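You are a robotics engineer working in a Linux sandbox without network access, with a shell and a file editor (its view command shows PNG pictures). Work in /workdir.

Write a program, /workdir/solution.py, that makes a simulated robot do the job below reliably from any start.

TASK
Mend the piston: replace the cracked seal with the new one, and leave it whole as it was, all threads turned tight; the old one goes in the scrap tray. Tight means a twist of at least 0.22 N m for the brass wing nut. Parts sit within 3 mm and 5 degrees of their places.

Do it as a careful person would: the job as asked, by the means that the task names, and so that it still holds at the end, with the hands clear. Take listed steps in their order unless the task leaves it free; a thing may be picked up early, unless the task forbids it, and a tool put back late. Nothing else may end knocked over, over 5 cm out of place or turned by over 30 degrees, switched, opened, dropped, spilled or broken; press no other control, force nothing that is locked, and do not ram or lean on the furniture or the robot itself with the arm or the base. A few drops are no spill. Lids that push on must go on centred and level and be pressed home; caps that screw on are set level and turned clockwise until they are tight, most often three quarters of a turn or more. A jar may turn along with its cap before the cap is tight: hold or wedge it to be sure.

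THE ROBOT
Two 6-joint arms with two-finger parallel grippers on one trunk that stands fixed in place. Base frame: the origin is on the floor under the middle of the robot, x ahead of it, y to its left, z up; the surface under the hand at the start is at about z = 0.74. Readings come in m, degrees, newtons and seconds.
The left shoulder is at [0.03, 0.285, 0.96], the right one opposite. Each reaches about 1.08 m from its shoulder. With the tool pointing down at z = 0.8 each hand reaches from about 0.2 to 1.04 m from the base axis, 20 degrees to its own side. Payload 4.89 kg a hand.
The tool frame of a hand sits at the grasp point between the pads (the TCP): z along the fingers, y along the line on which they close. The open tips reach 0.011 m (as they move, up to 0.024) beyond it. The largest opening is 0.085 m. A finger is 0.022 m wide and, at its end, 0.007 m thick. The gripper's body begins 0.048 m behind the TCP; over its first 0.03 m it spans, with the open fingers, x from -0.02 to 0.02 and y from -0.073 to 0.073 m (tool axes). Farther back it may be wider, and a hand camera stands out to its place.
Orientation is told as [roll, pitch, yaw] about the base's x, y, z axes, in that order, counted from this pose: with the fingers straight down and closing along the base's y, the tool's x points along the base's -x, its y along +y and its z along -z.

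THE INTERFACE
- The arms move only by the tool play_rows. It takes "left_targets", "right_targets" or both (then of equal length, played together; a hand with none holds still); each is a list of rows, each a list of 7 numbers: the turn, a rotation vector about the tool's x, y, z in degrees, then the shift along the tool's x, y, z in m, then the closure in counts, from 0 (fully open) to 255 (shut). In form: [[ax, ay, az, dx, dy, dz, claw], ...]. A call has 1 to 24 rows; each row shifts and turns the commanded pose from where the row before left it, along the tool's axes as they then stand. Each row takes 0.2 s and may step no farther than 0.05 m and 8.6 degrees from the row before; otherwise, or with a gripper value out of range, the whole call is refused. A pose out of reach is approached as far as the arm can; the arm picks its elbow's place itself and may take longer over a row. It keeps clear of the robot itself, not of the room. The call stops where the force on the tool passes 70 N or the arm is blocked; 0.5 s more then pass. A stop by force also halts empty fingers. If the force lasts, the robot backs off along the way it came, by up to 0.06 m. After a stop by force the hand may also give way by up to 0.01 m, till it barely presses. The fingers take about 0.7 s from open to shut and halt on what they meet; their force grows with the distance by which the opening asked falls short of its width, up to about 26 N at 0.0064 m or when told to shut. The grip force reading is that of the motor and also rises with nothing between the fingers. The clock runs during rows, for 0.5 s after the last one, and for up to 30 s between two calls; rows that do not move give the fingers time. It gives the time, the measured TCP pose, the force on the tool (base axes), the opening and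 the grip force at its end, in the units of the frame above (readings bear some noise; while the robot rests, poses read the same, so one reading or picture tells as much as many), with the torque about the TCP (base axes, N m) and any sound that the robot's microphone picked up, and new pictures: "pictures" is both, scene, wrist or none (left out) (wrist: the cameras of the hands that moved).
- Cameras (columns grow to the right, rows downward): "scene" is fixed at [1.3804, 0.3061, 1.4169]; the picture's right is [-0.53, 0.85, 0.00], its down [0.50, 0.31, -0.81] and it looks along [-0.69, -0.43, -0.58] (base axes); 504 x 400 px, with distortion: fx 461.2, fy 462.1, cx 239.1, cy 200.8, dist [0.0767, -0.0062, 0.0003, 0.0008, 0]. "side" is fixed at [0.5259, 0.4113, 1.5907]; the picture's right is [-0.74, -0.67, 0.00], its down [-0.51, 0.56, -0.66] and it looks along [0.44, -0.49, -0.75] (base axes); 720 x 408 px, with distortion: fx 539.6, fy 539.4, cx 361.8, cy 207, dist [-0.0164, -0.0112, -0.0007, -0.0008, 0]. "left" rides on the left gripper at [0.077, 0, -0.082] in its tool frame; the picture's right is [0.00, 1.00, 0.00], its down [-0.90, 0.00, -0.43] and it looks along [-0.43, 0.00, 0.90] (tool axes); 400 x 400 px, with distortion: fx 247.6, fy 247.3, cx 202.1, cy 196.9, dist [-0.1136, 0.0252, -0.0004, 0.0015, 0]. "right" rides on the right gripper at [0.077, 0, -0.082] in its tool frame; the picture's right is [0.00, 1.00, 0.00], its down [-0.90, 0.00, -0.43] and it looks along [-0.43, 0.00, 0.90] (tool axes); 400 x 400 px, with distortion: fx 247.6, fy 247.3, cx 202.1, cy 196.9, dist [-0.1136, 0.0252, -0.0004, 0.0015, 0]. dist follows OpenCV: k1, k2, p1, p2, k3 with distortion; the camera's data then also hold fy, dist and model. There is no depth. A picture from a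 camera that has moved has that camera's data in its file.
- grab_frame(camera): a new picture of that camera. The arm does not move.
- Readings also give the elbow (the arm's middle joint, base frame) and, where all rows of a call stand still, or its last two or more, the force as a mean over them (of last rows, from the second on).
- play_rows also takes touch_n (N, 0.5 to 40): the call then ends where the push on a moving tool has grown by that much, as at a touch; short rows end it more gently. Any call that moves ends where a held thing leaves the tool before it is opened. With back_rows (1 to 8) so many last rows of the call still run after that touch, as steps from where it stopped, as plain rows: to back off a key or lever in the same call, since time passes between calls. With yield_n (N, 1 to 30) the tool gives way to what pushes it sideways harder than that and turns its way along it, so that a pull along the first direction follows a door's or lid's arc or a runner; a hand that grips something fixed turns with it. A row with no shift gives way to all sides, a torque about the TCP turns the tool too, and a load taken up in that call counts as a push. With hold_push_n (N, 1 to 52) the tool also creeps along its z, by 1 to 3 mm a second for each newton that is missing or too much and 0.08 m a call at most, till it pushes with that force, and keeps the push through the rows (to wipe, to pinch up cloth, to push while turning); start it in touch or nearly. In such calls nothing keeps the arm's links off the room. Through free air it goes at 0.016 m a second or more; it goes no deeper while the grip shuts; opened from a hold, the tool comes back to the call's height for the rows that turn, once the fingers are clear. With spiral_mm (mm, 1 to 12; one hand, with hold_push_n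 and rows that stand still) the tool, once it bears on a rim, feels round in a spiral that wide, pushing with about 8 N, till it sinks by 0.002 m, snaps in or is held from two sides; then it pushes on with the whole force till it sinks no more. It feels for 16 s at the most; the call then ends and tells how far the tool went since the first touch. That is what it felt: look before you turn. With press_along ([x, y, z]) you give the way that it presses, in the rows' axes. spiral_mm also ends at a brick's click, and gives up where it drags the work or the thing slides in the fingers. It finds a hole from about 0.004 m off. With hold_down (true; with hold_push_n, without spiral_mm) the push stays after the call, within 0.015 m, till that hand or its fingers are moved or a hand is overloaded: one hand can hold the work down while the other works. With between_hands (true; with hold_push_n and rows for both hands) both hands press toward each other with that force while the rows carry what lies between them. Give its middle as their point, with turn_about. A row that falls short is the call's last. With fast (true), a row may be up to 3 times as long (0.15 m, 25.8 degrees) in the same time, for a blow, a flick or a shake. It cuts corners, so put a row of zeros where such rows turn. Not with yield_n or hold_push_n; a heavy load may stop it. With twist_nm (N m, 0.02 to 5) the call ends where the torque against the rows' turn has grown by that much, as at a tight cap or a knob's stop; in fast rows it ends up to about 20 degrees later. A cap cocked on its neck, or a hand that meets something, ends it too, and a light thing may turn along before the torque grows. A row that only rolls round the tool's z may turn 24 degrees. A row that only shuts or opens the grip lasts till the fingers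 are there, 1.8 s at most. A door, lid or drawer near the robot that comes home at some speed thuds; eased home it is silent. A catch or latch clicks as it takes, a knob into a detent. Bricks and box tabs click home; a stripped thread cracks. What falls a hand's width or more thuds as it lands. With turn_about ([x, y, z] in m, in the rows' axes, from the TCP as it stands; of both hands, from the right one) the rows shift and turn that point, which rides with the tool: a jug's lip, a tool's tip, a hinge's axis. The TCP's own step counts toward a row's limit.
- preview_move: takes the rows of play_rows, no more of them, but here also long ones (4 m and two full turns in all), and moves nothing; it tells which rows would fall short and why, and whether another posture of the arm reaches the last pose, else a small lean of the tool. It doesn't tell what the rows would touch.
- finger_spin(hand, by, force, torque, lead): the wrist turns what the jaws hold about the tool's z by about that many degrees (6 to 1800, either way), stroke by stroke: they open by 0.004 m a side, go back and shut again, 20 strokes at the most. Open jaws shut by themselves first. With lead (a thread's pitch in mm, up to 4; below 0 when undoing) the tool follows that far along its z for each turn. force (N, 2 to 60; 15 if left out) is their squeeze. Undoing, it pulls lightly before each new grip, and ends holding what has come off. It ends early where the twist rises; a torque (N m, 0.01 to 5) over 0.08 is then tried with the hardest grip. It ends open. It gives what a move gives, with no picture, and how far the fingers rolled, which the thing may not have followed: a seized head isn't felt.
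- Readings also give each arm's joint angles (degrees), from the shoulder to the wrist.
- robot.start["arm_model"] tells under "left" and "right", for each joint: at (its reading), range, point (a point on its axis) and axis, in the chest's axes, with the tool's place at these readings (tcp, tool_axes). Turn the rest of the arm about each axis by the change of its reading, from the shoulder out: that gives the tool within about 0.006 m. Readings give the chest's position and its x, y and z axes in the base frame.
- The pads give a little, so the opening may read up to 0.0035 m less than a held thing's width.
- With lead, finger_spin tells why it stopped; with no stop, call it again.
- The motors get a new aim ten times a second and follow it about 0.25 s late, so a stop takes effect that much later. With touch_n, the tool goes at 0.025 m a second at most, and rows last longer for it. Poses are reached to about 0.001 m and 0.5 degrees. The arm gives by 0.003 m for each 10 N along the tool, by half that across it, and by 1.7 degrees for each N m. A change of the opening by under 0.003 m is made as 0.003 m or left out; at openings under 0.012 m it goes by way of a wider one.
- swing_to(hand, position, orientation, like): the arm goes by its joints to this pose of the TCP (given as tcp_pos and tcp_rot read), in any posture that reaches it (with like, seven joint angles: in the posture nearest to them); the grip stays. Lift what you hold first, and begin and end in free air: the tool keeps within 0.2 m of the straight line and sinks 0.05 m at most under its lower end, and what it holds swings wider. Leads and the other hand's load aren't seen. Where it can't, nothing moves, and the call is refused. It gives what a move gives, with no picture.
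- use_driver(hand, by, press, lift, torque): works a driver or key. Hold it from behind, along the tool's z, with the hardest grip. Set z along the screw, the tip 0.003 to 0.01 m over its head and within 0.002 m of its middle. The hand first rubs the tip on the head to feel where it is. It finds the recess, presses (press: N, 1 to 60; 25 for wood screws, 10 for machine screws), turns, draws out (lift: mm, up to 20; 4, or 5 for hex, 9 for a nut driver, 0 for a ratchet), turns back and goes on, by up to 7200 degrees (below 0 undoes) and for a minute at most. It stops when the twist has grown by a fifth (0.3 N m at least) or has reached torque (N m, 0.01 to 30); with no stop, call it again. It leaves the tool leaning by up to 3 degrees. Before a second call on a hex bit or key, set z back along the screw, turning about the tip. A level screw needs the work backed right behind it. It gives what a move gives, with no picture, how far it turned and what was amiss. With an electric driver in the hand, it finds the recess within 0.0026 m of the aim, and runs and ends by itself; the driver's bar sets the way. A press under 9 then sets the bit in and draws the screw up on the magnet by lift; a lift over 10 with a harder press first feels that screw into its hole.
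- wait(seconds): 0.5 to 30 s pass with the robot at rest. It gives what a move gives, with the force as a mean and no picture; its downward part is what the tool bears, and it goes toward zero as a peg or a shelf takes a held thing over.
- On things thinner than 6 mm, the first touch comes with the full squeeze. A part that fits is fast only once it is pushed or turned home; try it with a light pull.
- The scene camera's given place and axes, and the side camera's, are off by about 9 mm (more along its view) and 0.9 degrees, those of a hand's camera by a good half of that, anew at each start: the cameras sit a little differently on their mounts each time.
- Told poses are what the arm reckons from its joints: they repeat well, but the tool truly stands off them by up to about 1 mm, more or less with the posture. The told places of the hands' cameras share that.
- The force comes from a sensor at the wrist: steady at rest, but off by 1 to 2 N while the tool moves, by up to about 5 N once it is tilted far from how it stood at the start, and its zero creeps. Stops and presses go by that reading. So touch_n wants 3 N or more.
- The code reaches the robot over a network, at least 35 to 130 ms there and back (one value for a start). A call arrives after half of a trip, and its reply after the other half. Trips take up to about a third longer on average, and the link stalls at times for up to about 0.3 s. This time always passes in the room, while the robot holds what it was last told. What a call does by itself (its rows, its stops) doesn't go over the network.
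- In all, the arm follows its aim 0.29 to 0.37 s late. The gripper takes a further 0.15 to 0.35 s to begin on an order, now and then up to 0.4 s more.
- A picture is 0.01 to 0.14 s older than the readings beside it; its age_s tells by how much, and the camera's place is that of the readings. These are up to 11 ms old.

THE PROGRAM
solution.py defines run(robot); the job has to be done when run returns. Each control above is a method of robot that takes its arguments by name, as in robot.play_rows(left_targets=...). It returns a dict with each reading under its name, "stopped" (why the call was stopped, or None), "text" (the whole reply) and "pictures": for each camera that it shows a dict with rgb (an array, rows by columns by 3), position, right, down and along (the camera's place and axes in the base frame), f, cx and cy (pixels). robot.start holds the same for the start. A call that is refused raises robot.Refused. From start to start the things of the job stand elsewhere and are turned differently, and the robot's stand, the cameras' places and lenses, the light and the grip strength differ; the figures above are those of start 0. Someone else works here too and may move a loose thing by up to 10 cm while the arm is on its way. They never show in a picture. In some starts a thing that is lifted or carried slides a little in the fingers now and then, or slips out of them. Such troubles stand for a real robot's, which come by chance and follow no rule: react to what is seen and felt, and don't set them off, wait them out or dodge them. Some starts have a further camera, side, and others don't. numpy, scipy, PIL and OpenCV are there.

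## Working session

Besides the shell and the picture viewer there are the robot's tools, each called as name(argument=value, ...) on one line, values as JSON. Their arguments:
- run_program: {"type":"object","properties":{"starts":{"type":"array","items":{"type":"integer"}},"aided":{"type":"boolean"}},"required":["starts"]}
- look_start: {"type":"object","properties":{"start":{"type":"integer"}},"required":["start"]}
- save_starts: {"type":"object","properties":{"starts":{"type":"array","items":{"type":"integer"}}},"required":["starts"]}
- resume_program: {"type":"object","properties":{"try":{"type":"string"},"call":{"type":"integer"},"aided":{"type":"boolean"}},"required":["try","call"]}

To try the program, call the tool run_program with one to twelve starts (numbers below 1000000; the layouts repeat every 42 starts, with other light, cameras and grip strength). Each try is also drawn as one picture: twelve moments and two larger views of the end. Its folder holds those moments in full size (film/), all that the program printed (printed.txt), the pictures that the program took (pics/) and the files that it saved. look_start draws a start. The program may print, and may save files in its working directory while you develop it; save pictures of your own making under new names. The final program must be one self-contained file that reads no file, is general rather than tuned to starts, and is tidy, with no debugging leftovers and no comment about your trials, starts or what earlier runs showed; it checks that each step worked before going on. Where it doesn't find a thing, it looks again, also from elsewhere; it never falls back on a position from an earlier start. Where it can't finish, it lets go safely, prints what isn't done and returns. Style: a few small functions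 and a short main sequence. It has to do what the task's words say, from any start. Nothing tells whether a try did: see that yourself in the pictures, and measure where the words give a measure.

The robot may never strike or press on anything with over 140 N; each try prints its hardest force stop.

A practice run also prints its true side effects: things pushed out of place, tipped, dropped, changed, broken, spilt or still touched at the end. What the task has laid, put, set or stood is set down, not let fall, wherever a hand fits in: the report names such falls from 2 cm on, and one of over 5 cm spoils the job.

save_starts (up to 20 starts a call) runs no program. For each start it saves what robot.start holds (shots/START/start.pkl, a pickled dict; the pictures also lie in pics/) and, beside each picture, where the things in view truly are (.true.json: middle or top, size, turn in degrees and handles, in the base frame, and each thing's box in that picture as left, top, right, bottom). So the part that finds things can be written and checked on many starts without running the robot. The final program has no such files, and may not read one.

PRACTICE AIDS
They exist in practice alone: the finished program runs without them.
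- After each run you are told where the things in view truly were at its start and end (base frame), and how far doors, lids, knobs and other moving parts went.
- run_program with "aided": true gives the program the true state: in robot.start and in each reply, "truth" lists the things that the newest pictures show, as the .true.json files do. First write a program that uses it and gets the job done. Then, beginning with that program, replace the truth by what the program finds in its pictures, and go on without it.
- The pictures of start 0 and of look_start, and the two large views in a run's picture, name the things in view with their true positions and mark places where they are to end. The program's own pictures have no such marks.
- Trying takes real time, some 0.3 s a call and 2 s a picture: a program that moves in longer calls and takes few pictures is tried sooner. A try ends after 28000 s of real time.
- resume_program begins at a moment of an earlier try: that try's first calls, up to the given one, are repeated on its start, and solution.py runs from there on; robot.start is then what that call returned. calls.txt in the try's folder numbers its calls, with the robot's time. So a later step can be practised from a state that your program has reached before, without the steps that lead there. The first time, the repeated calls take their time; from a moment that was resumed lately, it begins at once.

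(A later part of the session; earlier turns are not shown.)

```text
    g1 t=65.3 in hand [ 0.1  0.1 13.1] tilt 0 yaw -8.0 at [0.614, 0.022, 0.749] w 0.0532 e [ 0.1 -0.1  0.1] 
    c1_0 t=67.1 in hand [ 0.3  0.4 13.2] tilt 1 yaw -8.0 at [0.614, 0.022, 0.877] w 0.0532 e [ 0.3 -0.4  0.2] 
    c1_1 t=69.3 in hand [ 0.8 -0.1 13.2] tilt 0 yaw -8.0 at [0.78, -0.06, 0.896] w 0.0532 e [ 0.8  0.1 -0.8] 
    c1_2 t=71.3 in hand [ 0.2  0.2 13.3] tilt 1 yaw -8.0 at [0.631, -0.01, 0.896] w 0.0532 e [ 1.2 -0.2 -0.7] 
down       t=75.5 p=[0.6153 0.0222 0.7623] e=[0. 0. 0.] rpy=[-0.1  0.  -0.2] F=[-0.1 -0.8  0.9] M=[ 0.09 -0.07 -0.01] w=0.0532 ff=39.8 q7=24.1 stop=stopped in row 5 (left hand): the force on the tool changed by as much as was asked; the commanded pose now lies on the row's line, as far along as the tool got ['stops so far: 1', "stopped in row 5 (left hand): the force on the tool changed by as much as was asked; the commanded pose now lies on the row's line, as far along as the tool got"]

start 19: the program ran to its end; ended at 78 s after 63 calls; force stops 0; side effects: none; picture: runs/010_start19/film.png
truly, at the start (base frame, m): new seal middle [0.583, -0.015, 0.749], turned -89.0 degrees; brass follower middle [0.78, -0.06, 0.82], turned 180.0 degrees; steel spacer middle [0.78, -0.06, 0.842], turned 180.0 degrees; brass wing nut middle [0.78, -0.06, 0.862], turned 180.0 degrees; cracked seal middle [0.78, -0.06, 0.811], turned 180.0 degrees; scrap top [0.96, -0.04, 0.744], turned 180.0 degrees; piston leaflet middle [0.836, -0.323, 0.873], turned 161.0 degrees
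truly, at the end (base frame, m): new seal middle [0.631, -0.015, 0.749], turned -81.0 degrees; brass follower middle [0.78, -0.06, 0.82], turned 180.0 degrees; steel spacer middle [0.78, -0.06, 0.842], turned 180.0 degrees; brass wing nut middle [0.78, -0.06, 0.862], turned 180.0 degrees; cracked seal middle [0.78, -0.06, 0.811], turned 180.0 degrees; scrap top [0.96, -0.04, 0.744], turned 180.0 degrees; scrap tray middle [0.96, -0.04, 0.754], turned 180.0 degrees; piston leaflet middle [0.836, -0.323, 0.873], turned 161.0 degrees
      t=33.3 p=[ 0.5833 -0.0148  0.762 ] e=[0.3 0.2 0. ] rpy=[ -0.3 -12.9  -0.2] F=[ 0.  -0.2  0.7] M=[0.04 0.   0.  ] w=0.0852 ff=0.1 q7=29.8 stop=None ['the right forearm leant on something, up to 7 N', 'stops so far: 1']
    g0 t=35.7 in hand [ 3.5  0.1 13. ] tilt 0 yaw -89.0 at [0.583, -0.015, 0.749] w 0.054 e [ 0.5 -0.1  0.5] 
    c0_0 t=37.5 in hand [ 3.4  0.4 13. ] tilt 0 yaw -89.0 at [0.582, -0.014, 0.877] w 0.054 e [-0.6  0.7  0.4] 
    c0_1 t=39.8 in hand [ 3.7 -0.1 12.5] tilt 0 yaw -89.0 at [0.778, -0.059, 0.898] w 0.054 e [-1.2  1.2  1. ] 
    c0_2 t=41.8 in hand [ 3.5 -0.4 12.7] tilt 0 yaw -89.0 at [0.629, -0.01, 0.897] w 0.054 e [-0.5  0.5  0.2] 
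    c0_3 t=46.4 in hand [ 3.5 -0.5 12.9] tilt 0 yaw -89.0 at [0.629, -0.01, 0.897] w 0.054 e [-0.5  0.6  0.4] 
    c0_4 t=48.5 in hand [13.   0.2 50.2] tilt 0 yaw -79.0 at [0.629, -0.009, 0.749] w 0.0208 e [0. 0. 0.] stopped in row 4 (left hand): the held thing left the tool; 
    lost0 t=49.9 in hand [13.  -0.1 50.2] tilt 0 yaw -79.0 at [0.629, -0.009, 0.749] w 0.0 e [0.  0.3 0. ] 
seal [0.629, -0.009, 0.749] 0
seal [0.629, -0.009, 0.749]
at         t=59.8 p=[ 0.6292 -0.0091  0.7618] e=[ 0.2 -0.1 -0.2] rpy=[-0.1  0.   0.2] F=[-0.9 -0.1  0.5] M=[ 0.01 -0.14  0.  ] w=0.0852 ff=0.0 q7=26.4 stop=None ['the right forearm leant on something, up to 8 N', 'stops so far: 1']
fix        t=60.9 p=[ 0.6292 -0.0091  0.7619] e=[ 0.2 -0.1 -0.1] rpy=[-0.1  0.   0.2] F=[-0.7  0.   0.8] M=[ 0.01 -0.11  0.01] w=0.0852 ff=0.0 q7=26.4 stop=None ['the right forearm leant on something, up to 8 N', 'stops so far: 1']
fix        t=62.1 p=[ 0.6292 -0.0091  0.7619] e=[ 0.2 -0.1 -0.1] rpy=[-0.1  0.   0.2] F=[-0.9  0.   0.5] M=[-0.01 -0.14  0.01] w=0.0852 ff=0.0 q7=26.4 stop=None ['the right forearm leant on something, up to 8 N', 'stops so far: 1']
    g1 t=64.3 in hand [-0.3 -0.4 13.1] tilt 0 yaw -79.0 at [0.629, -0.009, 0.749] w 0.0528 e [-0.3  0.4  0.1] 
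    c1_0 t=66.2 in hand [ 0.  -0.3  7.7] tilt 0 yaw -78.0 at [0.628, -0.009, 0.883] w 0.0528 e [-1.   0.3  0.7] 
    c1_1 t=68.2 in hand [ -0.1  -0.8 -25. ] tilt 11 yaw -78.0 at [0.779, -0.061, 0.935] w 0.0572 e [-1.1 -0.3 -0. ] 
    c1_2 t=70.2 in hand [  0.   -1.  -25.5] tilt 12 yaw -78.0 at [0.629, -0.011, 0.935] w 0.0572 e [-0.9 -0.1 -0.5] 
down       t=74.5 p=[ 0.6282 -0.0083  0.7582] e=[-0.8  0.7  0.2] rpy=[-0.2 -0.1  0.2] F=[-0.1 -0.1  0.4] M=[ 0.02 -0.01  0.  ] w=0.0572 ff=30.1 q7=26.4 stop=None ['the right forearm leant on something, up to 8 N', 'stops so far: 1']

start 22: the program ran to its end; ended at 87 s after 69 calls; force stops 0; side effects: none; picture: runs/010_start22/film.png
truly, at the start (base frame, m): new seal middle [0.605, -0.055, 0.749], turned -75.0 degrees; brass follower middle [0.83, -0.11, 0.82], turned -180.0 degrees; steel spacer middle [0.83, -0.11, 0.842], turned -180.0 degrees; brass wing nut middle [0.83, -0.11, 0.862], turned -180.0 degrees; cracked seal middle [0.83, -0.11, 0.811], turned 180.0 degrees; scrap top [1.01, -0.09, 0.744], turned 180.0 degrees
truly, at the end (base frame, m): new seal middle [0.605, -0.055, 0.749], turned -79.0 degrees; brass follower middle [0.83, -0.11, 0.82], turned -180.0 degrees; steel spacer middle [0.83, -0.11, 0.842], turned -180.0 degrees; brass wing nut middle [0.83, -0.11, 0.862], turned -180.0 degrees; cracked seal middle [0.83, -0.11, 0.811], turned 180.0 degrees; scrap top [1.01, -0.09, 0.744], turned 180.0 degrees; scrap tray middle [1.01, -0.09, 0.754], turned 180.0 degrees
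  c0_1 t=46.1 in hand [ 1.8 -0.1 12.6] tilt 0 yaw -75.0 at [0.83, -0.11, 0.898] w 0.0535 e [-0.2  0.1  0.7] 
    c0_2 t=48.1 in hand [ 2.9 -0.1 12.6] tilt 0 yaw -75.0 at [0.679, -0.06, 0.897] w 0.0535 e [-0.2  0.1 -0.1] 
    c0_3 t=52.8 in hand [ 2.  -0.2 12.9] tilt 0 yaw -75.0 at [0.68, -0.06, 0.897] w 0.0535 e [-0.1  0.2 -0. ] 
    c0_4 t=54.4 in hand [ 2.3 -0.6 12.9] tilt 0 yaw -75.0 at [0.68, -0.06, 0.787] w 0.0535 e [0.2 0.6 0.1] 
    c0_5 t=55.8 in hand [ 2.1 -0.3 12.6] tilt 0 yaw -75.0 at [0.605, -0.055, 0.787] w 0.0535 e [ 0.1  0.3 -0.2] 
down       t=59.4 p=[ 0.6049 -0.0546  0.7618] e=[0. 0. 0.] rpy=[ 0.  -9.1 -0.1] F=[-0.5  0.2  1.3] M=[-0.05 -0.02  0.  ] w=0.0535 ff=36.6 q7=23.3 stop=stopped in row 5 (right hand): the force on the tool changed by as much as was asked; the commanded pose now lies on the row's line, as far along as the tool got ["stopped in row 5 (right hand): the force on the tool changed by as much as was asked; the commanded pose now lies on the row's line, as far along as the tool got"]
seal [0.605, -0.055, 0.749] 0
seal [0.605, -0.055, 0.749]
at         t=68.7 p=[ 0.6049 -0.0547  0.7619] e=[-0.1  0.3 -0.1] rpy=[-0.2 -0.2 -0.1] F=[-0.3 -0.1 -0.1] M=[ 0.   -0.05  0.  ] w=0.0853 ff=0.0 q7=22.3 stop=None 
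fix        t=69.8 p=[ 0.6057 -0.0554  0.762 ] e=[ 0.7 -0.4  0. ] rpy=[-0.2 -0.2 -0.1] F=[-0.6  0.2 -0.4] M=[-0.03 -0.09  0.01] w=0.0853 ff=0.0 q7=22.2 stop=None 
fix        t=70.9 p=[ 0.6048 -0.0548  0.7619] e=[-0.2  0.2 -0.1] rpy=[-0.2 -0.2 -0.1] F=[-0.2  0.4 -0.1] M=[-0.06 -0.05  0.  ] w=0.0853 ff=0.0 q7=22.3 stop=None 
    g1 t=73.0 in hand [-0.2 -0.2 12.9] tilt 0 yaw -75.0 at [0.605, -0.055, 0.749] w 0.0535 e [-0.2  0.2 -0.1] 
    c1_0 t=74.8 in hand [ 0.9 -0.2  6.1] tilt 0 yaw -78.0 at [0.604, -0.056, 0.884] w 0.0527 e [-0.1 -0.8  0.1] 
    c1_1 t=77.2 in hand [ 0.7 -0.8  0. ] tilt 0 yaw -78.0 at [0.829, -0.111, 0.91] w 0.0527 e [-0.3 -0.2 -0. ] 
    c1_2 t=79.2 in hand [ 0.2 -0.5 -0.3] tilt 0 yaw -78.0 at [0.679, -0.061, 0.91] w 0.0527 e [-0.8 -0.5 -0.3] 
down       t=83.8 p=[ 0.605  -0.055   0.7607] e=[0. 0. 0.] rpy=[-0.1 -0.2 -0.1] F=[ 0.4 -0.3  0.9] M=[0.06 0.02 0.  ] w=0.0527 ff=34.1 q7=22.2 stop=stopped in row 5 (right hand): the force on the tool changed by as much as was asked; the commanded pose now lies on the row's line, as far along as the tool got ["stopped in row 5 (right hand): the force on the tool changed by as much as was asked; the commanded pose now lies on the row's line, as far along as the tool got"]

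start 26: the program ran to its end; ended at 83 s after 66 calls; force stops 0; side effects: none; picture: runs/010_start26/film.png
truly, at the start (base frame, m): new seal middle [0.56, 0.068, 0.749], turned 177.0 degrees; brass follower middle [0.78, -0.06, 0.82], turned 180.0 degrees; steel spacer middle [0.78, -0.06, 0.842], turned 180.0 degrees; brass wing nut middle [0.78, -0.06, 0.862], turned 180.0 degrees; cracked seal middle [0.78, -0.06, 0.811], turned 180.0 degrees; scrap top [0.96, -0.04, 0.744], turned 180.0 degrees; piston leaflet middle [0.801, -0.257, 0.873], turned 167.0 degrees
truly, at the end (base frame, m): new seal middle [0.56, 0.068, 0.749], turned 177.0 degrees; brass follower middle [0.78, -0.06, 0.82], turned 180.0 degrees; steel spacer middle [0.78, -0.06, 0.842], turned 180.0 degrees; brass wing nut middle [0.78, -0.06, 0.862], turned 180.0 degrees; cracked seal middle [0.78, -0.06, 0.811], turned 180.0 degrees; scrap top [0.96, -0.04, 0.744], turned 180.0 degrees; piston leaflet middle [0.801, -0.257, 0.873], turned 167.0 degrees; scrap tray middle [0.96, -0.04, 0.754], turned 180.0 degrees
3 -0.2 -0.2] 
    c0_3 t=46.8 in hand [ 4.2  0.4 12.2] tilt 0 yaw 177.0 at [0.629, -0.01, 0.897] w 0.054 e [ 0.3 -0.4 -0.2] 
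    c0_4 t=48.5 in hand [ 3.6 -0.6 13.1] tilt 0 yaw 177.0 at [0.63, -0.011, 0.786] w 0.054 e [ 0.5 -0.4 -0.4] 
    c0_5 t=50.1 in hand [ 3.2 -0.6 12.7] tilt 0 yaw 177.0 at [0.56, 0.067, 0.787] w 0.054 e [ 0.2 -0.4  0.1] 
down       t=53.9 p=[0.5606 0.0678 0.7622] e=[0. 0. 0.] rpy=[ -0.1 -13.2   0.1] F=[ 0.  -1.7  0.2] M=[ 0.22 -0.06  0.04] w=0.054 ff=27.6 q7=24.2 stop=stopped in row 5 (left hand): the force on the tool changed by as much as was asked; the commanded pose now lies on the row's line, as far along as the tool got ['the right forearm leant on something, up to 4 N', 'stops so far: 1', "stopped in row 5 (left hand): the force on the tool changed by as much as was asked; the commanded pose now lies on the row's line, as far along as the tool got"]
seal [0.56, 0.068, 0.749] 0
seal [0.56, 0.068, 0.749]
at         t=63.7 p=[0.5599 0.0679 0.762 ] e=[-0.1 -0.1  0. ] rpy=[-0.1  0.1 -0.1] F=[ 0.1 -0.4 -0.4] M=[0.07 0.01 0.02] w=0.0852 ff=0.0 q7=22.4 stop=None ['stops so far: 1']
fix        t=64.9 p=[0.5599 0.0679 0.7621] e=[-0.1 -0.1  0.1] rpy=[-0.1  0.1 -0.1] F=[ 0.3 -0.5 -0.3] M=[0.07 0.03 0.02] w=0.0852 ff=0.1 q7=22.4 stop=None ['stops so far: 1']
fix        t=66.0 p=[0.5599 0.0679 0.7621] e=[-0.1 -0.1  0.1] rpy=[-0.1  0.1 -0.1] F=[ 0.3 -0.5 -0.4] M=[0.06 0.02 0.02] w=0.0852 ff=0.0 q7=22.4 stop=None ['the right forearm leant on something, up to 4 N', 'stops so far: 1']
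    g1 t=68.3 in hand [-0.  -0.1 13.1] tilt 0 yaw 177.0 at [0.56, 0.068, 0.749] w 0.054 e [0.  0.1 0.1] 
    c1_0 t=70.2 in hand [-0.3 -0.3 12.7] tilt 0 yaw 177.0 at [0.56, 0.068, 0.877] w 0.054 e [-0.3  0.3 -0.3] 
    c1_1 t=72.8 in hand [ 0.1  0.1 13. ] tilt 0 yaw 177.0 at [0.78, -0.06, 0.897] w 0.054 e [ 0.1 -0.1  0. ] 
    c1_2 t=74.9 in hand [ 0.3 -0.3 12.5] tilt 0 yaw 177.0 at [0.63, -0.01, 0.897] w 0.054 e [ 0.3  0.3 -0.5] 
down       t=79.6 p=[0.5606 0.0684 0.7621] e=[0. 0. 0.] rpy=[-0.1  0.1 -0.1] F=[-0.3 -0.4  0.9] M=[ 0.02 -0.06  0.03] w=0.054 ff=27.1 q7=22.3 stop=stopped in row 5 (left hand): the force on the tool changed by as much as was asked; the commanded pose now lies on the row's line, as far along as the tool got ['the right forearm leant on something, up to 5 N', 'stops so far: 1', "stopped in row 5 (left hand): the force on the tool changed by as much as was asked; the commanded pose now lies on the row's line, as far along as the tool got"]

start 28: the program ran to its end; ended at 80 s after 66 calls; force stops 0; side effects: none; picture: runs/010_start28/film.png
truly, at the start (base frame, m): new seal middle [0.594, -0.076, 0.749], turned -18.0 degrees; brass follower middle [0.83, -0.06, 0.82], turned 180.0 degrees; steel spacer middle [0.83, -0.06, 0.842], turned 180.0 degrees; brass wing nut middle [0.83, -0.06, 0.862], turned 180.0 degrees; cracked seal middle [0.83, -0.06, 0.811], turned 180.0 degrees; scrap top [1.01, -0.04, 0.744], turned 180.0 degrees
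truly, at the end (base frame, m): new seal middle [0.7, -0.066, 0.749], turned 2.0 degrees; brass follower middle [0.83, -0.06, 0.82], turned 180.0 degrees; steel spacer middle [0.83, -0.06, 0.842], turned 180.0 degrees; brass wing nut middle [0.83, -0.06, 0.862], turned 180.0 degrees; cracked seal middle [0.83, -0.06, 0.811], turned 180.0 degrees; scrap top [1.01, -0.04, 0.744], turned 180.0 degrees; piston leaflet middle [0.87, -0.247, 0.873], turned 172.0 degrees; scrap tray middle [1.01, -0.04, 0.754], turned 180.0 degrees
=[-0.04 -0.02  0.03] w=0.085 ff=0.1 q7=22.3 stop=None 
fix        t=39.4 p=[ 0.5939 -0.0756  0.7622] e=[-0.1  0.4  0.2] rpy=[  0.3 -13.5  -0.4] F=[-0.3  0.1  0.3] M=[-0.02 -0.03  0.02] w=0.085 ff=0.0 q7=22.4 stop=None 
    g0 t=41.6 in hand [ 2.9  0.5 12.9] tilt 0 yaw -18.0 at [0.594, -0.075, 0.749] w 0.0534 e [-0.2  0.4  0.2] 
    c0_0 t=43.3 in hand [ 3.   0.6 11.9] tilt 0 yaw -18.0 at [0.594, -0.075, 0.878] w 0.0534 e [0.1 0.3 0.3] 
    c0_1 t=45.7 in hand [ 3.9  1.3 12.4] tilt 0 yaw -18.0 at [0.83, -0.057, 0.897] w 0.0534 e [0.9 1.6 0. ] 
    c0_2 t=47.6 in hand [ 3.1  0.7 12.3] tilt 0 yaw -18.0 at [0.68, -0.008, 0.897] w 0.0534 e [ 0.1  1.3 -0.3] 
    c0_3 t=52.2 in hand [ 3.1  0.7 12.1] tilt 0 yaw -18.0 at [0.68, -0.008, 0.897] w 0.0534 e [ 0.2  1.3 -0.5] 
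    c0_4 t=53.8 in hand [ 3.   0.9 13.3] tilt 0 yaw -18.0 at [0.68, -0.008, 0.786] w 0.0534 e [-0.2  1.1 -0.4] 
    c0_5 t=55.3 in hand [ 3.5  0.4 13.3] tilt 0 yaw -18.0 at [0.594, -0.075, 0.787] w 0.0534 e [0.3 0.6 0.7] 
down       t=58.8 p=[ 0.5945 -0.0752  0.7626] e=[0. 0. 0.] rpy=[  0.1 -13.4  -0.3] F=[-0.1 -0.1  0.8] M=[ 0.01 -0.02  0.01] w=0.0534 ff=22.9 q7=22.4 stop=stopped in row 5 (right hand): the force on the tool changed by as much as was asked; the commanded pose now lies on the row's line, as far along as the tool got ["stopped in row 5 (right hand): the force on the tool changed by as much as was asked; the commanded pose now lies on the row's line, as far along as the tool got"]
seal [0.594, -0.074, 0.749] 0
seal [0.594, -0.074, 0.749]
at         t=67.8 p=[ 0.5937 -0.074   0.762 ] e=[-0.3  0.   0. ] rpy=[-0.1 -0.1  0.3] F=[-0.1  0.   0.9] M=[ 0.02 -0.03  0.03] w=0.085 ff=0.2 q7=20.6 stop=None 
fix        t=68.9 p=[ 0.5937 -0.074   0.7621] e=[-0.3  0.   0.1] rpy=[-0.1 -0.1  0.3] F=[-0.7  0.   0.5] M=[ 0.02 -0.1   0.03] w=0.085 ff=0.1 q7=20.6 stop=None 
fix        t=70.0 p=[ 0.5937 -0.074   0.7621] e=[-0.3  0.   0.1] rpy=[-0.1 -0.1  0.3] F=[-0.2  0.1  0.5] M=[ 0.01 -0.05  0.03] w=0.085 ff=0.1 q7=20.6 stop=None 
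    g1 t=72.1 in hand [ 0.2  0.8 13.2] tilt 0 yaw -17.0 at [0.594, -0.073, 0.749] w 0.0534 e [0.2 0.2 0.2] 
    c1_0 t=73.9 in hand [ 0.  1. 13.] tilt 0 yaw -17.0 at [0.594, -0.073, 0.877] w 0.0534 e [0. 0. 0.] 
    c1_1 t=75.8 in hand [ 64.5  -1.8 155.3] tilt 0 yaw 2.0 at [0.7, -0.066, 0.749] w 0.0 e [0. 0. 0.] stopped in row 6 (right hand): the held thing left the tool;
    lost1 t=77.1 in hand [ 64.9  -1.9 155.3] tilt 0 yaw 2.0 at [0.7, -0.066, 0.749] w 0.0 e [0.1 0.1 0.1]

start 38: the program ran to its end; ended at 79 s after 66 calls; force stops 0; side effects: none; picture: runs/010_start38/film.png
truly, at the start (base frame, m): new seal middle [0.568, 0.027, 0.749], turned 54.0 degrees; brass follower middle [0.78, 0.04, 0.82], turned 180.0 degrees; steel spacer middle [0.78, 0.04, 0.842], turned 180.0 degrees; brass wing nut middle [0.78, 0.04, 0.862], turned 180.0 degrees; cracked seal middle [0.78, 0.04, 0.811], turned 180.0 degrees; scrap top [0.96, 0.06, 0.744], turned 180.0 degrees; piston leaflet middle [0.856, -0.144, 0.873], turned -171.0 degrees
truly, at the end (base frame, m): new seal middle [0.569, 0.028, 0.749], turned 54.0 degrees; brass follower middle [0.78, 0.04, 0.82], turned 180.0 degrees; steel spacer middle [0.78, 0.04, 0.842], turned 180.0 degrees; brass wing nut middle [0.78, 0.04, 0.862], turned 180.0 degrees; cracked seal middle [0.78, 0.04, 0.811], turned 180.0 degrees; scrap top [0.96, 0.06, 0.744], turned 180.0 degrees; piston leaflet middle [0.856, -0.144, 0.873], turned -171.0 degrees; scrap tray middle [0.96, 0.06, 0.754], turned 180.0 degrees
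w 0.0535 e [ 0.8  0.8 -0.1] 
    c0_4 t=46.9 in hand [ 0.7 -0.4 13.8] tilt 0 yaw 54.0 at [0.631, 0.09, 0.786] w 0.0535 e [-0.   0.4 -0.2] 
    c0_5 t=48.3 in hand [ 0.9  0.6 14.1] tilt 0 yaw 54.0 at [0.569, 0.028, 0.786] w 0.0535 e [0.1 0.5 0.1] 
down       t=51.9 p=[0.568  0.0274 0.7629] e=[0. 0. 0.] rpy=[-0.2 -7.  -0.1] F=[1.  0.4 1. ] M=[-0.09  0.13 -0.02] w=0.0535 ff=22.9 q7=26.5 stop=stopped in row 5 (left hand): the force on the tool changed by as much as was asked; the commanded pose now lies on the row's line, as far along as the tool got ['hardest press of base, trunk or arm so far: 31 N', 'stops so far: 1', "stopped in row 5 (left hand): the force on the tool changed by as much as was asked; the commanded pose now lies on the row's line, as far along as the tool got"]
seal [0.569, 0.027, 0.749] 0
seal [0.569, 0.027, 0.749]
at         t=60.9 p=[0.5693 0.0272 0.7622] e=[0.3 0.2 0.2] rpy=[-0.1  0.  -0.1] F=[0.  0.5 0.4] M=[-0.08  0.   -0.02] w=0.0851 ff=0.1 q7=25.5 stop=None ['hardest press of base, trunk or arm so far: 31 N', 'stops so far: 1']
fix        t=62.0 p=[0.5693 0.0272 0.7623] e=[0.3 0.2 0.3] rpy=[-0.1  0.  -0.1] F=[0.1 0.3 0.2] M=[-0.06  0.02 -0.01] w=0.0851 ff=0.0 q7=25.5 stop=None ['hardest press of base, trunk or arm so far: 31 N', 'stops so far: 1']
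fix        t=63.1 p=[0.5691 0.0271 0.7613] e=[ 0.1  0.1 -0.7] rpy=[-0.1  0.  -0.1] F=[0.4 0.6 0.1] M=[-0.1   0.07 -0.03] w=0.0851 ff=0.1 q7=25.5 stop=None ['hardest press of base, trunk or arm so far: 31 N', 'stops so far: 1']
    g1 t=65.3 in hand [-0.3  0.3 12.4] tilt 0 yaw 54.0 at [0.569, 0.027, 0.749] w 0.0535 e [-0.3 -0.3 -0.6] 
    c1_0 t=67.0 in hand [ 0.4  0.2 12.7] tilt 0 yaw 54.0 at [0.568, 0.027, 0.877] w 0.0535 e [-0.6 -0.2 -0.3] 
    c1_1 t=69.4 in hand [-0.5 -0.1 12.9] tilt 0 yaw 54.0 at [0.78, 0.04, 0.896] w 0.0535 e [-0.5  0.1 -1.1] 
    c1_2 t=71.4 in hand [-0.1 -0.5 12. ] tilt 0 yaw 54.0 at [0.63, 0.09, 0.897] w 0.0535 e [-0.1  0.5 -1. ] 
down       t=76.0 p=[0.5686 0.0277 0.7611] e=[0. 0. 0.] rpy=[-0.1  0.  -0.1] F=[0.2 0.7 0.9] M=[-0.12 -0.01 -0.05] w=0.0535 ff=23.8 q7=25.5 stop=stopped in row 5 (left hand): the force on the tool changed by as much as was asked; the commanded pose now lies on the row's line, as far along as the tool got ['hardest press of base, trunk or arm so far: 31 N', 'stops so far: 1', "stopped in row 5 (left hand): the force on the tool changed by as much as was asked; the commanded pose now lies on the row's line, as far along as the tool got"]
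```

```bash
cd /workdir; for d in runs/010_*; do echo == $d; grep -v '^cal\|^at\|^fix\|^down' $d/printed.txt | cut -c1-170; done
```

```text
== runs/010_start1
seal [0.612, -0.125, 0.749] 0
seal [0.612, -0.125, 0.749]
    g0 t=36.6 in hand [ 2.7 -0.4 12.8] tilt 0 yaw -13.0 at [0.612, -0.126, 0.749] w 0.0533 e [-0.2 -0.6  0.1] 
    c0_0 t=38.6 in hand [ 2.6  0.4 12.7] tilt 0 yaw -13.0 at [0.612, -0.125, 0.877] w 0.0533 e [-0.3 -0.4  0. ] 
    c0_1 t=40.9 in hand [ 1.8  0.8 12.7] tilt 0 yaw -13.0 at [0.78, -0.059, 0.898] w 0.0533 e [-1.1  0.3  0.8] 
    c0_2 t=43.1 in hand [ 2.  -0.3 12.4] tilt 0 yaw -13.0 at [0.63, -0.011, 0.898] w 0.0533 e [-0.8 -0.7  0.5] 
    c0_3 t=47.9 in hand [ 2.3 -0.2 13.1] tilt 0 yaw -13.0 at [0.63, -0.011, 0.897] w 0.0533 e [-0.7 -0.8  0.3] 
    c0_4 t=49.6 in hand [ 2.3  0.4 13.4] tilt 0 yaw -13.0 at [0.63, -0.01, 0.787] w 0.0533 e [-0.8 -0.4  0.6] 
    c0_5 t=51.4 in hand [ 2.9 -0.2 12.9] tilt 0 yaw -13.0 at [0.612, -0.126, 0.787] w 0.0533 e [ 0.  -0.8  0.2] 
seal [0.613, -0.126, 0.749] 0
seal [0.613, -0.126, 0.749]
    g1 t=70.2 in hand [ 0.1  0.  12.9] tilt 0 yaw -13.0 at [0.613, -0.126, 0.749] w 0.0533 e [ 0.1  0.  -0.1] 
    c1_0 t=72.1 in hand [ 0.4 -0.4 13.1] tilt 1 yaw -13.0 at [0.612, -0.126, 0.877] w 0.0533 e [-0.6  0.4  0.1] 
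    c1_1 t=74.4 in hand [ 0.1  0.6 12.6] tilt 1 yaw -13.0 at [0.779, -0.058, 0.898] w 0.0533 e [-0.9  1.4  0.6] 
    c1_2 t=76.8 in hand [-3.   0.6 13.1] tilt 1 yaw -12.0 at [0.632, -0.009, 0.897] w 0.0533 e [-1.1  0.4  0.1] 
== runs/010_start11
seal [0.681, 0.082, 0.749] 0
seal [0.681, 0.082, 0.749]
    g0 t=37.0 in hand [ 3.5 -0.3 12.8] tilt 0 yaw -163.0 at [0.681, 0.082, 0.749] w 0.0536 e [0.5 0.3 0.3] 
    c0_0 t=39.0 in hand [ 3.3 -0.3 12.7] tilt 0 yaw -163.0 at [0.681, 0.082, 0.877] w 0.0536 e [0.3 0.3 0.1] 
    c0_1 t=41.2 in hand [ 3.9 -0.2 13. ] tilt 0 yaw -163.0 at [0.779, -0.06, 0.896] w 0.0536 e [-0.2  0.2 -0.5] 
    c0_2 t=43.5 in hand [ 4.3 -0.6 13. ] tilt 0 yaw -163.0 at [0.629, -0.01, 0.896] w 0.0536 e [ 0.2  0.6 -0.4] 
    c0_3 t=48.3 in hand [ 4.4 -0.4 13. ] tilt 0 yaw -163.0 at [0.629, -0.01, 0.896] w 0.0536 e [ 0.3  0.4 -0.3] 
    c0_4 t=50.2 in hand [ 4.  -0.4 12.6] tilt 0 yaw -163.0 at [0.629, -0.011, 0.787] w 0.0536 e [-0.  -0.6  0.2] 
    c0_5 t=52.0 in hand [ 3.5 -0.1 12.2] tilt 0 yaw -163.0 at [0.681, 0.082, 0.787] w 0.0536 e [ 0.6  0.1 -0.3] 
seal [0.68, 0.082, 0.749] 0
seal [0.68, 0.082, 0.749]
    g1 t=71.0 in hand [ 0.3  0.3 13.1] tilt 0 yaw -163.0 at [0.68, 0.083, 0.749] w 0.0536 e [0.3 0.7 0.1] 
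    c1_0 t=73.0 in hand [-0.2  0.3 13.1] tilt 0 yaw -163.0 at [0.681, 0.083, 0.877] w 0.0536 e [0.8 0.7 0.1] 
    c1_1 t=75.2 in hand [ 0.4  0.6 13.7] tilt 0 yaw -163.0 at [0.78, -0.059, 0.896] w 0.0536 e [ 0.4  0.4 -0.3] 
    c1_2 t=77.5 in hand [ 0.4 -0.4 12.3] tilt 0 yaw -163.0 at [0.63, -0.01, 0.897] w 0.0536 e [ 0.4  0.4 -0.7] 
== runs/010_start13
seal [0.612, -0.011, 0.749] 0
seal [0.612, -0.011, 0.749]
    g0 t=34.3 in hand [ 2.4  0.2 13.3] tilt 0 yaw -123.0 at [0.613, -0.011, 0.749] w 0.054 e [ 0.3 -0.2  0.5] 
    c0_0 t=36.0 in hand [ 3.4  0.1 13.1] tilt 0 yaw -123.0 at [0.612, -0.011, 0.877] w 0.054 e [ 0.4 -0.1  0.5] 
    c0_1 t=38.0 in hand [ 2.9  0.5 13.2] tilt 0 yaw -123.0 at [0.781, -0.059, 0.897] w 0.054 e [0.9 0.5 0.5] 
    c0_2 t=40.0 in hand [ 2.5  0.2 12.9] tilt 0 yaw -123.0 at [0.631, -0.01, 0.897] w 0.054 e [ 0.5 -0.2  0.1] 
    c0_3 t=44.7 in hand [ 2.7  0.5 12.7] tilt 0 yaw -123.0 at [0.631, -0.01, 0.897] w 0.054 e [ 0.8 -0.5 -0. ] 
    c0_4 t=46.3 in hand [ 3.4  0.2 13. ] tilt 0 yaw -123.0 at [0.63, -0.01, 0.787] w 0.054 e [ 0.4 -0.2  0.4] 
    c0_5 t=47.3 in hand [ 3.   0.8 13.4] tilt 0 yaw -123.0 at [0.613, -0.011, 0.787] w 0.054 e [ 0.9 -0.8  0.7] 
seal [0.613, -0.01, 0.749] 0
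seal [0.613, -0.01, 0.749]
    g1 t=64.6 in hand [ 1.   0.7 12.9] tilt 1 yaw -123.0 at [0.613, -0.009, 0.75] w 0.0536 e [1.  0.3 0.9] 
    c1_0 t=66.4 in hand [ 1.6  0.6 13.8] tilt 1 yaw -123.0 at [0.612, -0.009, 0.876] w 0.0536 e [ 0.6  0.4 -0.2] 
    c1_1 t=68.4 in hand [ 1.3  0.4 13.6] tilt 1 yaw -123.0 at [0.78, -0.06, 0.895] w 0.0536 e [ 1.3 -0.4 -1.4] 
    c1_2 t=70.4 in hand [ 0.6  0.4 13.8] tilt 1 yaw -123.0 at [0.63, -0.009, 0.896] w 0.0536 e [ 0.6  0.6 -0.2] 
== runs/010_start15
seal [0.615, 0.022, 0.749] 0
seal [0.615, 0.022, 0.749]
    g0 t=34.8 in hand [ 3.1  0.1 12.8] tilt 0 yaw -5.0 at [0.615, 0.022, 0.749] w 0.0535 e [ 0.1 -0.1  0.2] 
    c0_0 t=36.6 in hand [ 3.5  0.1 12.9] tilt 0 yaw -5.0 at [0.614, 0.023, 0.876] w 0.0535 e [-0.5  0.9 -0.6] 
    c0_1 t=38.8 in hand [ 3.5  0.5 12.5] tilt 0 yaw -8.0 at [0.779, -0.059, 0.897] w 0.0532 e [-0.5  0.5  0. ] 
    c0_2 t=40.9 in hand [ 3.6 -0.3 12.5] tilt 0 yaw -8.0 at [0.629, -0.009, 0.897] w 0.0532 e [-0.4  1.3  0. ] 
    c0_3 t=45.5 in hand [ 3.7 -0.1 12.5] tilt 0 yaw -8.0 at [0.629, -0.009, 0.897] w 0.0532 e [-0.2  1.1  0. ] 
    c0_4 t=47.1 in hand [ 3.6  0.4 13.1] tilt 0 yaw -8.0 at [0.629, -0.009, 0.786] w 0.0532 e [-0.5  0.6 -0.4] 
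    c0_5 t=48.2 in hand [ 3.5 -0.1 13.1] tilt 0 yaw -8.0 at [0.614, 0.022, 0.786] w 0.0532 e [-0.6  0.1 -0.4] 
seal [0.614, 0.022, 0.749] 0
seal [0.614, 0.022, 0.749]
    g1 t=65.3 in hand [ 0.1  0.1 13.1] tilt 0 yaw -8.0 at [0.614, 0.022, 0.749] w 0.0532 e [ 0.1 -0.1  0.1] 
    c1_0 t=67.1 in hand [ 0.3  0.4 13.2] tilt 1 yaw -8.0 at [0.614, 0.022, 0.877] w 0.0532 e [ 0.3 -0.4  0.2] 
    c1_1 t=69.3 in hand [ 0.8 -0.1 13.2] tilt 0 yaw -8.0 at [0.78, -0.06, 0.896] w 0.0532 e [ 0.8  0.1 -0.8] 
    c1_2 t=71.3 in hand [ 0.2  0.2 13.3] tilt 1 yaw -8.0 at [0.631, -0.01, 0.896] w 0.0532 e [ 1.2 -0.2 -0.7] 
== runs/010_start19
seal [0.583, -0.015, 0.749] 0
seal [0.583, -0.015, 0.749]
    g0 t=35.7 in hand [ 3.5  0.1 13. ] tilt 0 yaw -89.0 at [0.583, -0.015, 0.749] w 0.054 e [ 0.5 -0.1  0.5] 
    c0_0 t=37.5 in hand [ 3.4  0.4 13. ] tilt 0 yaw -89.0 at [0.582, -0.014, 0.877] w 0.054 e [-0.6  0.7  0.4] 
    c0_1 t=39.8 in hand [ 3.7 -0.1 12.5] tilt 0 yaw -89.0 at [0.778, -0.059, 0.898] w 0.054 e [-1.2  1.2  1. ] 
    c0_2 t=41.8 in hand [ 3.5 -0.4 12.7] tilt 0 yaw -89.0 at [0.629, -0.01, 0.897] w 0.054 e [-0.5  0.5  0.2] 
    c0_3 t=46.4 in hand [ 3.5 -0.5 12.9] tilt 0 yaw -89.0 at [0.629, -0.01, 0.897] w 0.054 e [-0.5  0.6  0.4] 
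    c0_4 t=48.5 in hand [13.   0.2 50.2] tilt 0 yaw -79.0 at [0.629, -0.009, 0.749] w 0.0208 e [0. 0. 0.] stopped in row 4 (left hand): the held thing left the tool; 
    lost0 t=49.9 in hand [13.  -0.1 50.2] tilt 0 yaw -79.0 at [0.629, -0.009, 0.749] w 0.0 e [0.  0.3 0. ] 
seal [0.629, -0.009, 0.749] 0
seal [0.629, -0.009, 0.749]
    g1 t=64.3 in hand [-0.3 -0.4 13.1] tilt 0 yaw -79.0 at [0.629, -0.009, 0.749] w 0.0528 e [-0.3  0.4  0.1] 
    c1_0 t=66.2 in hand [ 0.  -0.3  7.7] tilt 0 yaw -78.0 at [0.628, -0.009, 0.883] w 0.0528 e [-1.   0.3  0.7] 
    c1_1 t=68.2 in hand [ -0.1  -0.8 -25. ] tilt 11 yaw -78.0 at [0.779, -0.061, 0.935] w 0.0572 e [-1.1 -0.3 -0. ] 
    c1_2 t=70.2 in hand [  0.   -1.  -25.5] tilt 12 yaw -78.0 at [0.629, -0.011, 0.935] w 0.0572 e [-0.9 -0.1 -0.5] 
== runs/010_start2
seal [0.636, 0.022, 0.749] 0
seal [0.636, 0.022, 0.749]
    g0 t=32.7 in hand [ 0.9 -0.1 13.3] tilt 0 yaw -148.0 at [0.636, 0.022, 0.749] w 0.054 e [-0.7  0.2  0.3] 
    c0_0 t=34.4 in hand [ 0.6 -0.  13.6] tilt 0 yaw -148.0 at [0.637, 0.022, 0.876] w 0.054 e [-0.1  0.1 -0.4] 
    c0_1 t=36.1 in hand [ 1.   0.5 13.5] tilt 0 yaw -148.0 at [0.781, 0.04, 0.896] w 0.054 e [ 0.3 -0.4 -0.5] 
    c0_2 t=38.0 in hand [ 0.   0.1 13.4] tilt 0 yaw -148.0 at [0.632, 0.09, 0.897] w 0.054 e [0.4 0.  0.3] 
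    c0_3 t=42.6 in hand [ 0.3  0.3 13.4] tilt 0 yaw -148.0 at [0.632, 0.09, 0.897] w 0.054 e [ 0.7 -0.2  0.3] 
    c0_4 t=44.0 in hand [102.5  25.5  21.1] tilt 70 yaw -66.0 at [0.531, 0.115, 0.767] w 0.0422 e [0. 0. 0.] stopped in row 4 (left hand): the held thing left the tool; 
    lost0 t=45.3 in hand [65.2 35.2 43.7] tilt 0 yaw -75.0 at [0.571, 0.125, 0.749] w 0.0 e [0.2 0.4 0.2] 
seal [0.571, 0.125, 0.749] 0
seal [0.571, 0.125, 0.749]
    g1 t=58.4 in hand [-0.4  0.1 13.4] tilt 0 yaw -75.0 at [0.571, 0.126, 0.749] w 0.0536 e [-0.4  0.9  0.4] 
    c1_0 t=60.1 in hand [-0.6 -0.5 13.5] tilt 0 yaw -75.0 at [0.571, 0.125, 0.877] w 0.0536 e [-0.6  0.5  0.5] 
    c1_1 t=62.4 in hand [-0.2 -0.4 13.1] tilt 0 yaw -75.0 at [0.779, 0.04, 0.897] w 0.0536 e [-1.2  0.4  0.1] 
    c1_2 t=64.5 in hand [ 4.2 -0.2 12.2] tilt 0 yaw -78.0 at [0.625, 0.09, 0.898] w 0.0528 e [-0.8  0.2  0.2] 
== runs/010_start22
seal [0.605, -0.055, 0.749] 0
seal [0.605, -0.055, 0.749]
    g0 t=42.0 in hand [ 2.2 -0.2 12.7] tilt 0 yaw -75.0 at [0.605, -0.055, 0.749] w 0.0535 e [ 0.2  0.2 -0.1] 
    c0_0 t=43.8 in hand [ 2.4  0.3 12.7] tilt 0 yaw -75.0 at [0.604, -0.055, 0.877] w 0.0535 e [-0.6 -0.3 -0.1] 
    c0_1 t=46.1 in hand [ 1.8 -0.1 12.6] tilt 0 yaw -75.0 at [0.83, -0.11, 0.898] w 0.0535 e [-0.2  0.1  0.7] 
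    c0_2 t=48.1 in hand [ 2.9 -0.1 12.6] tilt 0 yaw -75.0 at [0.679, -0.06, 0.897] w 0.0535 e [-0.2  0.1 -0.1] 
    c0_3 t=52.8 in hand [ 2.  -0.2 12.9] tilt 0 yaw -75.0 at [0.68, -0.06, 0.897] w 0.0535 e [-0.1  0.2 -0. ] 
    c0_4 t=54.4 in hand [ 2.3 -0.6 12.9] tilt 0 yaw -75.0 at [0.68, -0.06, 0.787] w 0.0535 e [0.2 0.6 0.1] 
    c0_5 t=55.8 in hand [ 2.1 -0.3 12.6] tilt 0 yaw -75.0 at [0.605, -0.055, 0.787] w 0.0535 e [ 0.1  0.3 -0.2] 
seal [0.605, -0.055, 0.749] 0
seal [0.605, -0.055, 0.749]
    g1 t=73.0 in hand [-0.2 -0.2 12.9] tilt 0 yaw -75.0 at [0.605, -0.055, 0.749] w 0.0535 e [-0.2  0.2 -0.1] 
    c1_0 t=74.8 in hand [ 0.9 -0.2  6.1] tilt 0 yaw -78.0 at [0.604, -0.056, 0.884] w 0.0527 e [-0.1 -0.8  0.1] 
    c1_1 t=77.2 in hand [ 0.7 -0.8  0. ] tilt 0 yaw -78.0 at [0.829, -0.111, 0.91] w 0.0527 e [-0.3 -0.2 -0. ] 
    c1_2 t=79.2 in hand [ 0.2 -0.5 -0.3] tilt 0 yaw -78.0 at [0.679, -0.061, 0.91] w 0.0527 e [-0.8 -0.5 -0.3] 
== runs/010_start26
seal [0.56, 0.068, 0.749] 0
seal [0.56, 0.068, 0.749]
    g0 t=35.6 in hand [ 4.2 -0.4 13.1] tilt 0 yaw 177.0 at [0.559, 0.068, 0.749] w 0.054 e [0.1 0.4 0.7] 
    c0_0 t=37.5 in hand [ 3.3  0.  12.7] tilt 0 yaw 177.0 at [0.56, 0.068, 0.877] w 0.054 e [0.3 0.  0.1] 
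    c0_1 t=40.1 in hand [ 3.8 -0.4 13.1] tilt 0 yaw 177.0 at [0.779, -0.061, 0.896] w 0.054 e [-0.3 -0.6 -0.4] 
    c0_2 t=42.2 in hand [ 4.4  0.2 13.1] tilt 0 yaw 177.0 at [0.629, -0.01, 0.896] w 0.054 e [ 0.3 -0.2 -0.2] 
    c0_3 t=46.8 in hand [ 4.2  0.4 12.2] tilt 0 yaw 177.0 at [0.629, -0.01, 0.897] w 0.054 e [ 0.3 -0.4 -0.2] 
    c0_4 t=48.5 in hand [ 3.6 -0.6 13.1] tilt 0 yaw 177.0 at [0.63, -0.011, 0.786] w 0.054 e [ 0.5 -0.4 -0.4] 
    c0_5 t=50.1 in hand [ 3.2 -0.6 12.7] tilt 0 yaw 177.0 at [0.56, 0.067, 0.787] w 0.054 e [ 0.2 -0.4  0.1] 
seal [0.56, 0.068, 0.749] 0
seal [0.56, 0.068, 0.749]
    g1 t=68.3 in hand [-0.  -0.1 13.1] tilt 0 yaw 177.0 at [0.56, 0.068, 0.749] w 0.054 e [0.  0.1 0.1] 
    c1_0 t=70.2 in hand [-0.3 -0.3 12.7] tilt 0 yaw 177.0 at [0.56, 0.068, 0.877] w 0.054 e [-0.3  0.3 -0.3] 
    c1_1 t=72.8 in hand [ 0.1  0.1 13. ] tilt 0 yaw 177.0 at [0.78, -0.06, 0.897] w 0.054 e [ 0.1 -0.1  0. ] 
    c1_2 t=74.9 in hand [ 0.3 -0.3 12.5] tilt 0 yaw 177.0 at [0.63, -0.01, 0.897] w 0.054 e [ 0.3  0.3 -0.5] 
== runs/010_start28
seal [0.594, -0.076, 0.749] 0
seal [0.594, -0.076, 0.749]
    g0 t=41.6 in hand [ 2.9  0.5 12.9] tilt 0 yaw -18.0 at [0.594, -0.075, 0.749] w 0.0534 e [-0.2  0.4  0.2] 
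    c0_0 t=43.3 in hand [ 3.   0.6 11.9] tilt 0 yaw -18.0 at [0.594, -0.075, 0.878] w 0.0534 e [0.1 0.3 0.3] 
    c0_1 t=45.7 in hand [ 3.9  1.3 12.4] tilt 0 yaw -18.0 at [0.83, -0.057, 0.897] w 0.0534 e [0.9 1.6 0. ] 
    c0_2 t=47.6 in hand [ 3.1  0.7 12.3] tilt 0 yaw -18.0 at [0.68, -0.008, 0.897] w 0.0534 e [ 0.1  1.3 -0.3] 
    c0_3 t=52.2 in hand [ 3.1  0.7 12.1] tilt 0 yaw -18.0 at [0.68, -0.008, 0.897] w 0.0534 e [ 0.2  1.3 -0.5] 
    c0_4 t=53.8 in hand [ 3.   0.9 13.3] tilt 0 yaw -18.0 at [0.68, -0.008, 0.786] w 0.0534 e [-0.2  1.1 -0.4] 
    c0_5 t=55.3 in hand [ 3.5  0.4 13.3] tilt 0 yaw -18.0 at [0.594, -0.075, 0.787] w 0.0534 e [0.3 0.6 0.7] 
seal [0.594, -0.074, 0.749] 0
seal [0.594, -0.074, 0.749]
    g1 t=72.1 in hand [ 0.2  0.8 13.2] tilt 0 yaw -17.0 at [0.594, -0.073, 0.749] w 0.0534 e [0.2 0.2 0.2] 
    c1_0 t=73.9 in hand [ 0.  1. 13.] tilt 0 yaw -17.0 at [0.594, -0.073, 0.877] w 0.0534 e [0. 0. 0.] 
    c1_1 t=75.8 in hand [ 64.5  -1.8 155.3] tilt 0 yaw 2.0 at [0.7, -0.066, 0.749] w 0.0 e [0. 0. 0.] stopped in row 6 (right hand): the held thing left the tool;
    lost1 t=77.1 in hand [ 64.9  -1.9 155.3] tilt 0 yaw 2.0 at [0.7, -0.066, 0.749] w 0.0 e [0.1 0.1 0.1] 
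== runs/010_start38
seal [0.568, 0.027, 0.749] 0
seal [0.568, 0.027, 0.749]
    g0 t=34.6 in hand [ 0.4 -0.  13.9] tilt 0 yaw 54.0 at [0.569, 0.027, 0.749] w 0.0535 e [-0.3  0.1  0.8] 
    c0_0 t=36.4 in hand [ 0.4  0.6 14.1] tilt 0 yaw 54.0 at [0.57, 0.028, 0.876] w 0.0535 e [0.7 0.5 0. ] 
    c0_1 t=38.8 in hand [ 0.2  0.7 15. ] tilt 0 yaw 54.0 at [0.782, 0.041, 0.895] w 0.0535 e [ 0.4  0.4 -0.1] 
    c0_2 t=40.8 in hand [ 0.4  0.  13.9] tilt 0 yaw 54.0 at [0.632, 0.091, 0.896] w 0.0535 e [ 0.7  1.  -0.2] 
    c0_3 t=45.4 in hand [ 0.5  0.3 13.9] tilt 0 yaw 54.0 at [0.632, 0.091, 0.896] w 0.0535 e [ 0.8  0.8 -0.1] 
    c0_4 t=46.9 in hand [ 0.7 -0.4 13.8] tilt 0 yaw 54.0 at [0.631, 0.09, 0.786] w 0.0535 e [-0.   0.4 -0.2] 
    c0_5 t=48.3 in hand [ 0.9  0.6 14.1] tilt 0 yaw 54.0 at [0.569, 0.028, 0.786] w 0.0535 e [0.1 0.5 0.1] 
seal [0.569, 0.027, 0.749] 0
seal [0.569, 0.027, 0.749]
    g1 t=65.3 in hand [-0.3  0.3 12.4] tilt 0 yaw 54.0 at [0.569, 0.027, 0.749] w 0.0535 e [-0.3 -0.3 -0.6] 
    c1_0 t=67.0 in hand [ 0.4  0.2 12.7] tilt 0 yaw 54.0 at [0.568, 0.027, 0.877] w 0.0535 e [-0.6 -0.2 -0.3] 
    c1_1 t=69.4 in hand [-0.5 -0.1 12.9] tilt 0 yaw 54.0 at [0.78, 0.04, 0.896] w 0.0535 e [-0.5  0.1 -1.1] 
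    c1_2 t=71.4 in hand [-0.1 -0.5 12. ] tilt 0 yaw 54.0 at [0.63, 0.09, 0.897] w 0.0535 e [-0.1  0.5 -1. ] 
== runs/010_start7
seal [0.581, -0.119, 0.749] 0
seal [0.581, -0.119, 0.749]
    g0 t=42.7 in hand [14.7 23.5  6. ] tilt 83 yaw -152.0 at [0.568, -0.095, 0.767] w 0.0 e [ 1.5  0.2 10.3] 
seal [0.568, -0.095, 0.767] 83
== runs/010_start9
seal [0.682, -0.036, 0.749] 0
seal [0.682, -0.036, 0.749]
    g0 t=46.8 in hand [ 0.   0.1 13.2] tilt 0 yaw 154.0 at [0.682, -0.036, 0.749] w 0.054 e [ 0.  -0.1  0.2] 
    c0_0 t=48.8 in hand [ 0.4 -0.4 13.4] tilt 0 yaw 154.0 at [0.682, -0.036, 0.876] w 0.054 e [ 0.4  0.4 -0.6] 
    c0_1 t=51.0 in hand [-0.  -0.6 13.5] tilt 0 yaw 154.0 at [0.781, -0.16, 0.896] w 0.054 e [ 1.   0.6 -0.5] 
    c0_2 t=53.2 in hand [ 0.4 -0.2 12.7] tilt 0 yaw 154.0 at [0.63, -0.11, 0.897] w 0.054 e [ 0.4  0.2 -0.3] 
    c0_3 t=58.0 in hand [ 0.3 -0.2 12.6] tilt 0 yaw 154.0 at [0.63, -0.11, 0.897] w 0.054 e [ 0.3  0.2 -0.4] 
    c0_4 t=59.8 in hand [-0.1 -0.3 13.2] tilt 0 yaw 154.0 at [0.631, -0.11, 0.787] w 0.054 e [0.9 0.3 0.2] 
    c0_5 t=61.6 in hand [-0.1  0.  13.8] tilt 0 yaw 154.0 at [0.682, -0.036, 0.786] w 0.054 e [-0.1  0.  -0.2] 
seal [0.682, -0.035, 0.749] 0
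seal [0.682, -0.035, 0.749]
    g1 t=81.4 in hand [-0.1  0.6 13.3] tilt 0 yaw 154.0 at [0.682, -0.034, 0.749] w 0.0535 e [-0.1  0.4  0.3] 
    c1_0 t=83.3 in hand [ 0.2  0.3 13.3] tilt 0 yaw 154.0 at [0.682, -0.034, 0.877] w 0.0535 e [0.2 0.7 0.3] 
    c1_1 t=85.5 in hand [-0.1 -0.5 12.8] tilt 1 yaw 154.0 at [0.78, -0.16, 0.898] w 0.0535 e [-0.1  0.5  0.8] 
    c1_2 t=87.7 in hand [ 0.2  0.5 13.7] tilt 1 yaw 154.0 at [0.63, -0.109, 0.897] w 0.0535 e [0.2 0.6 0.7] 
```

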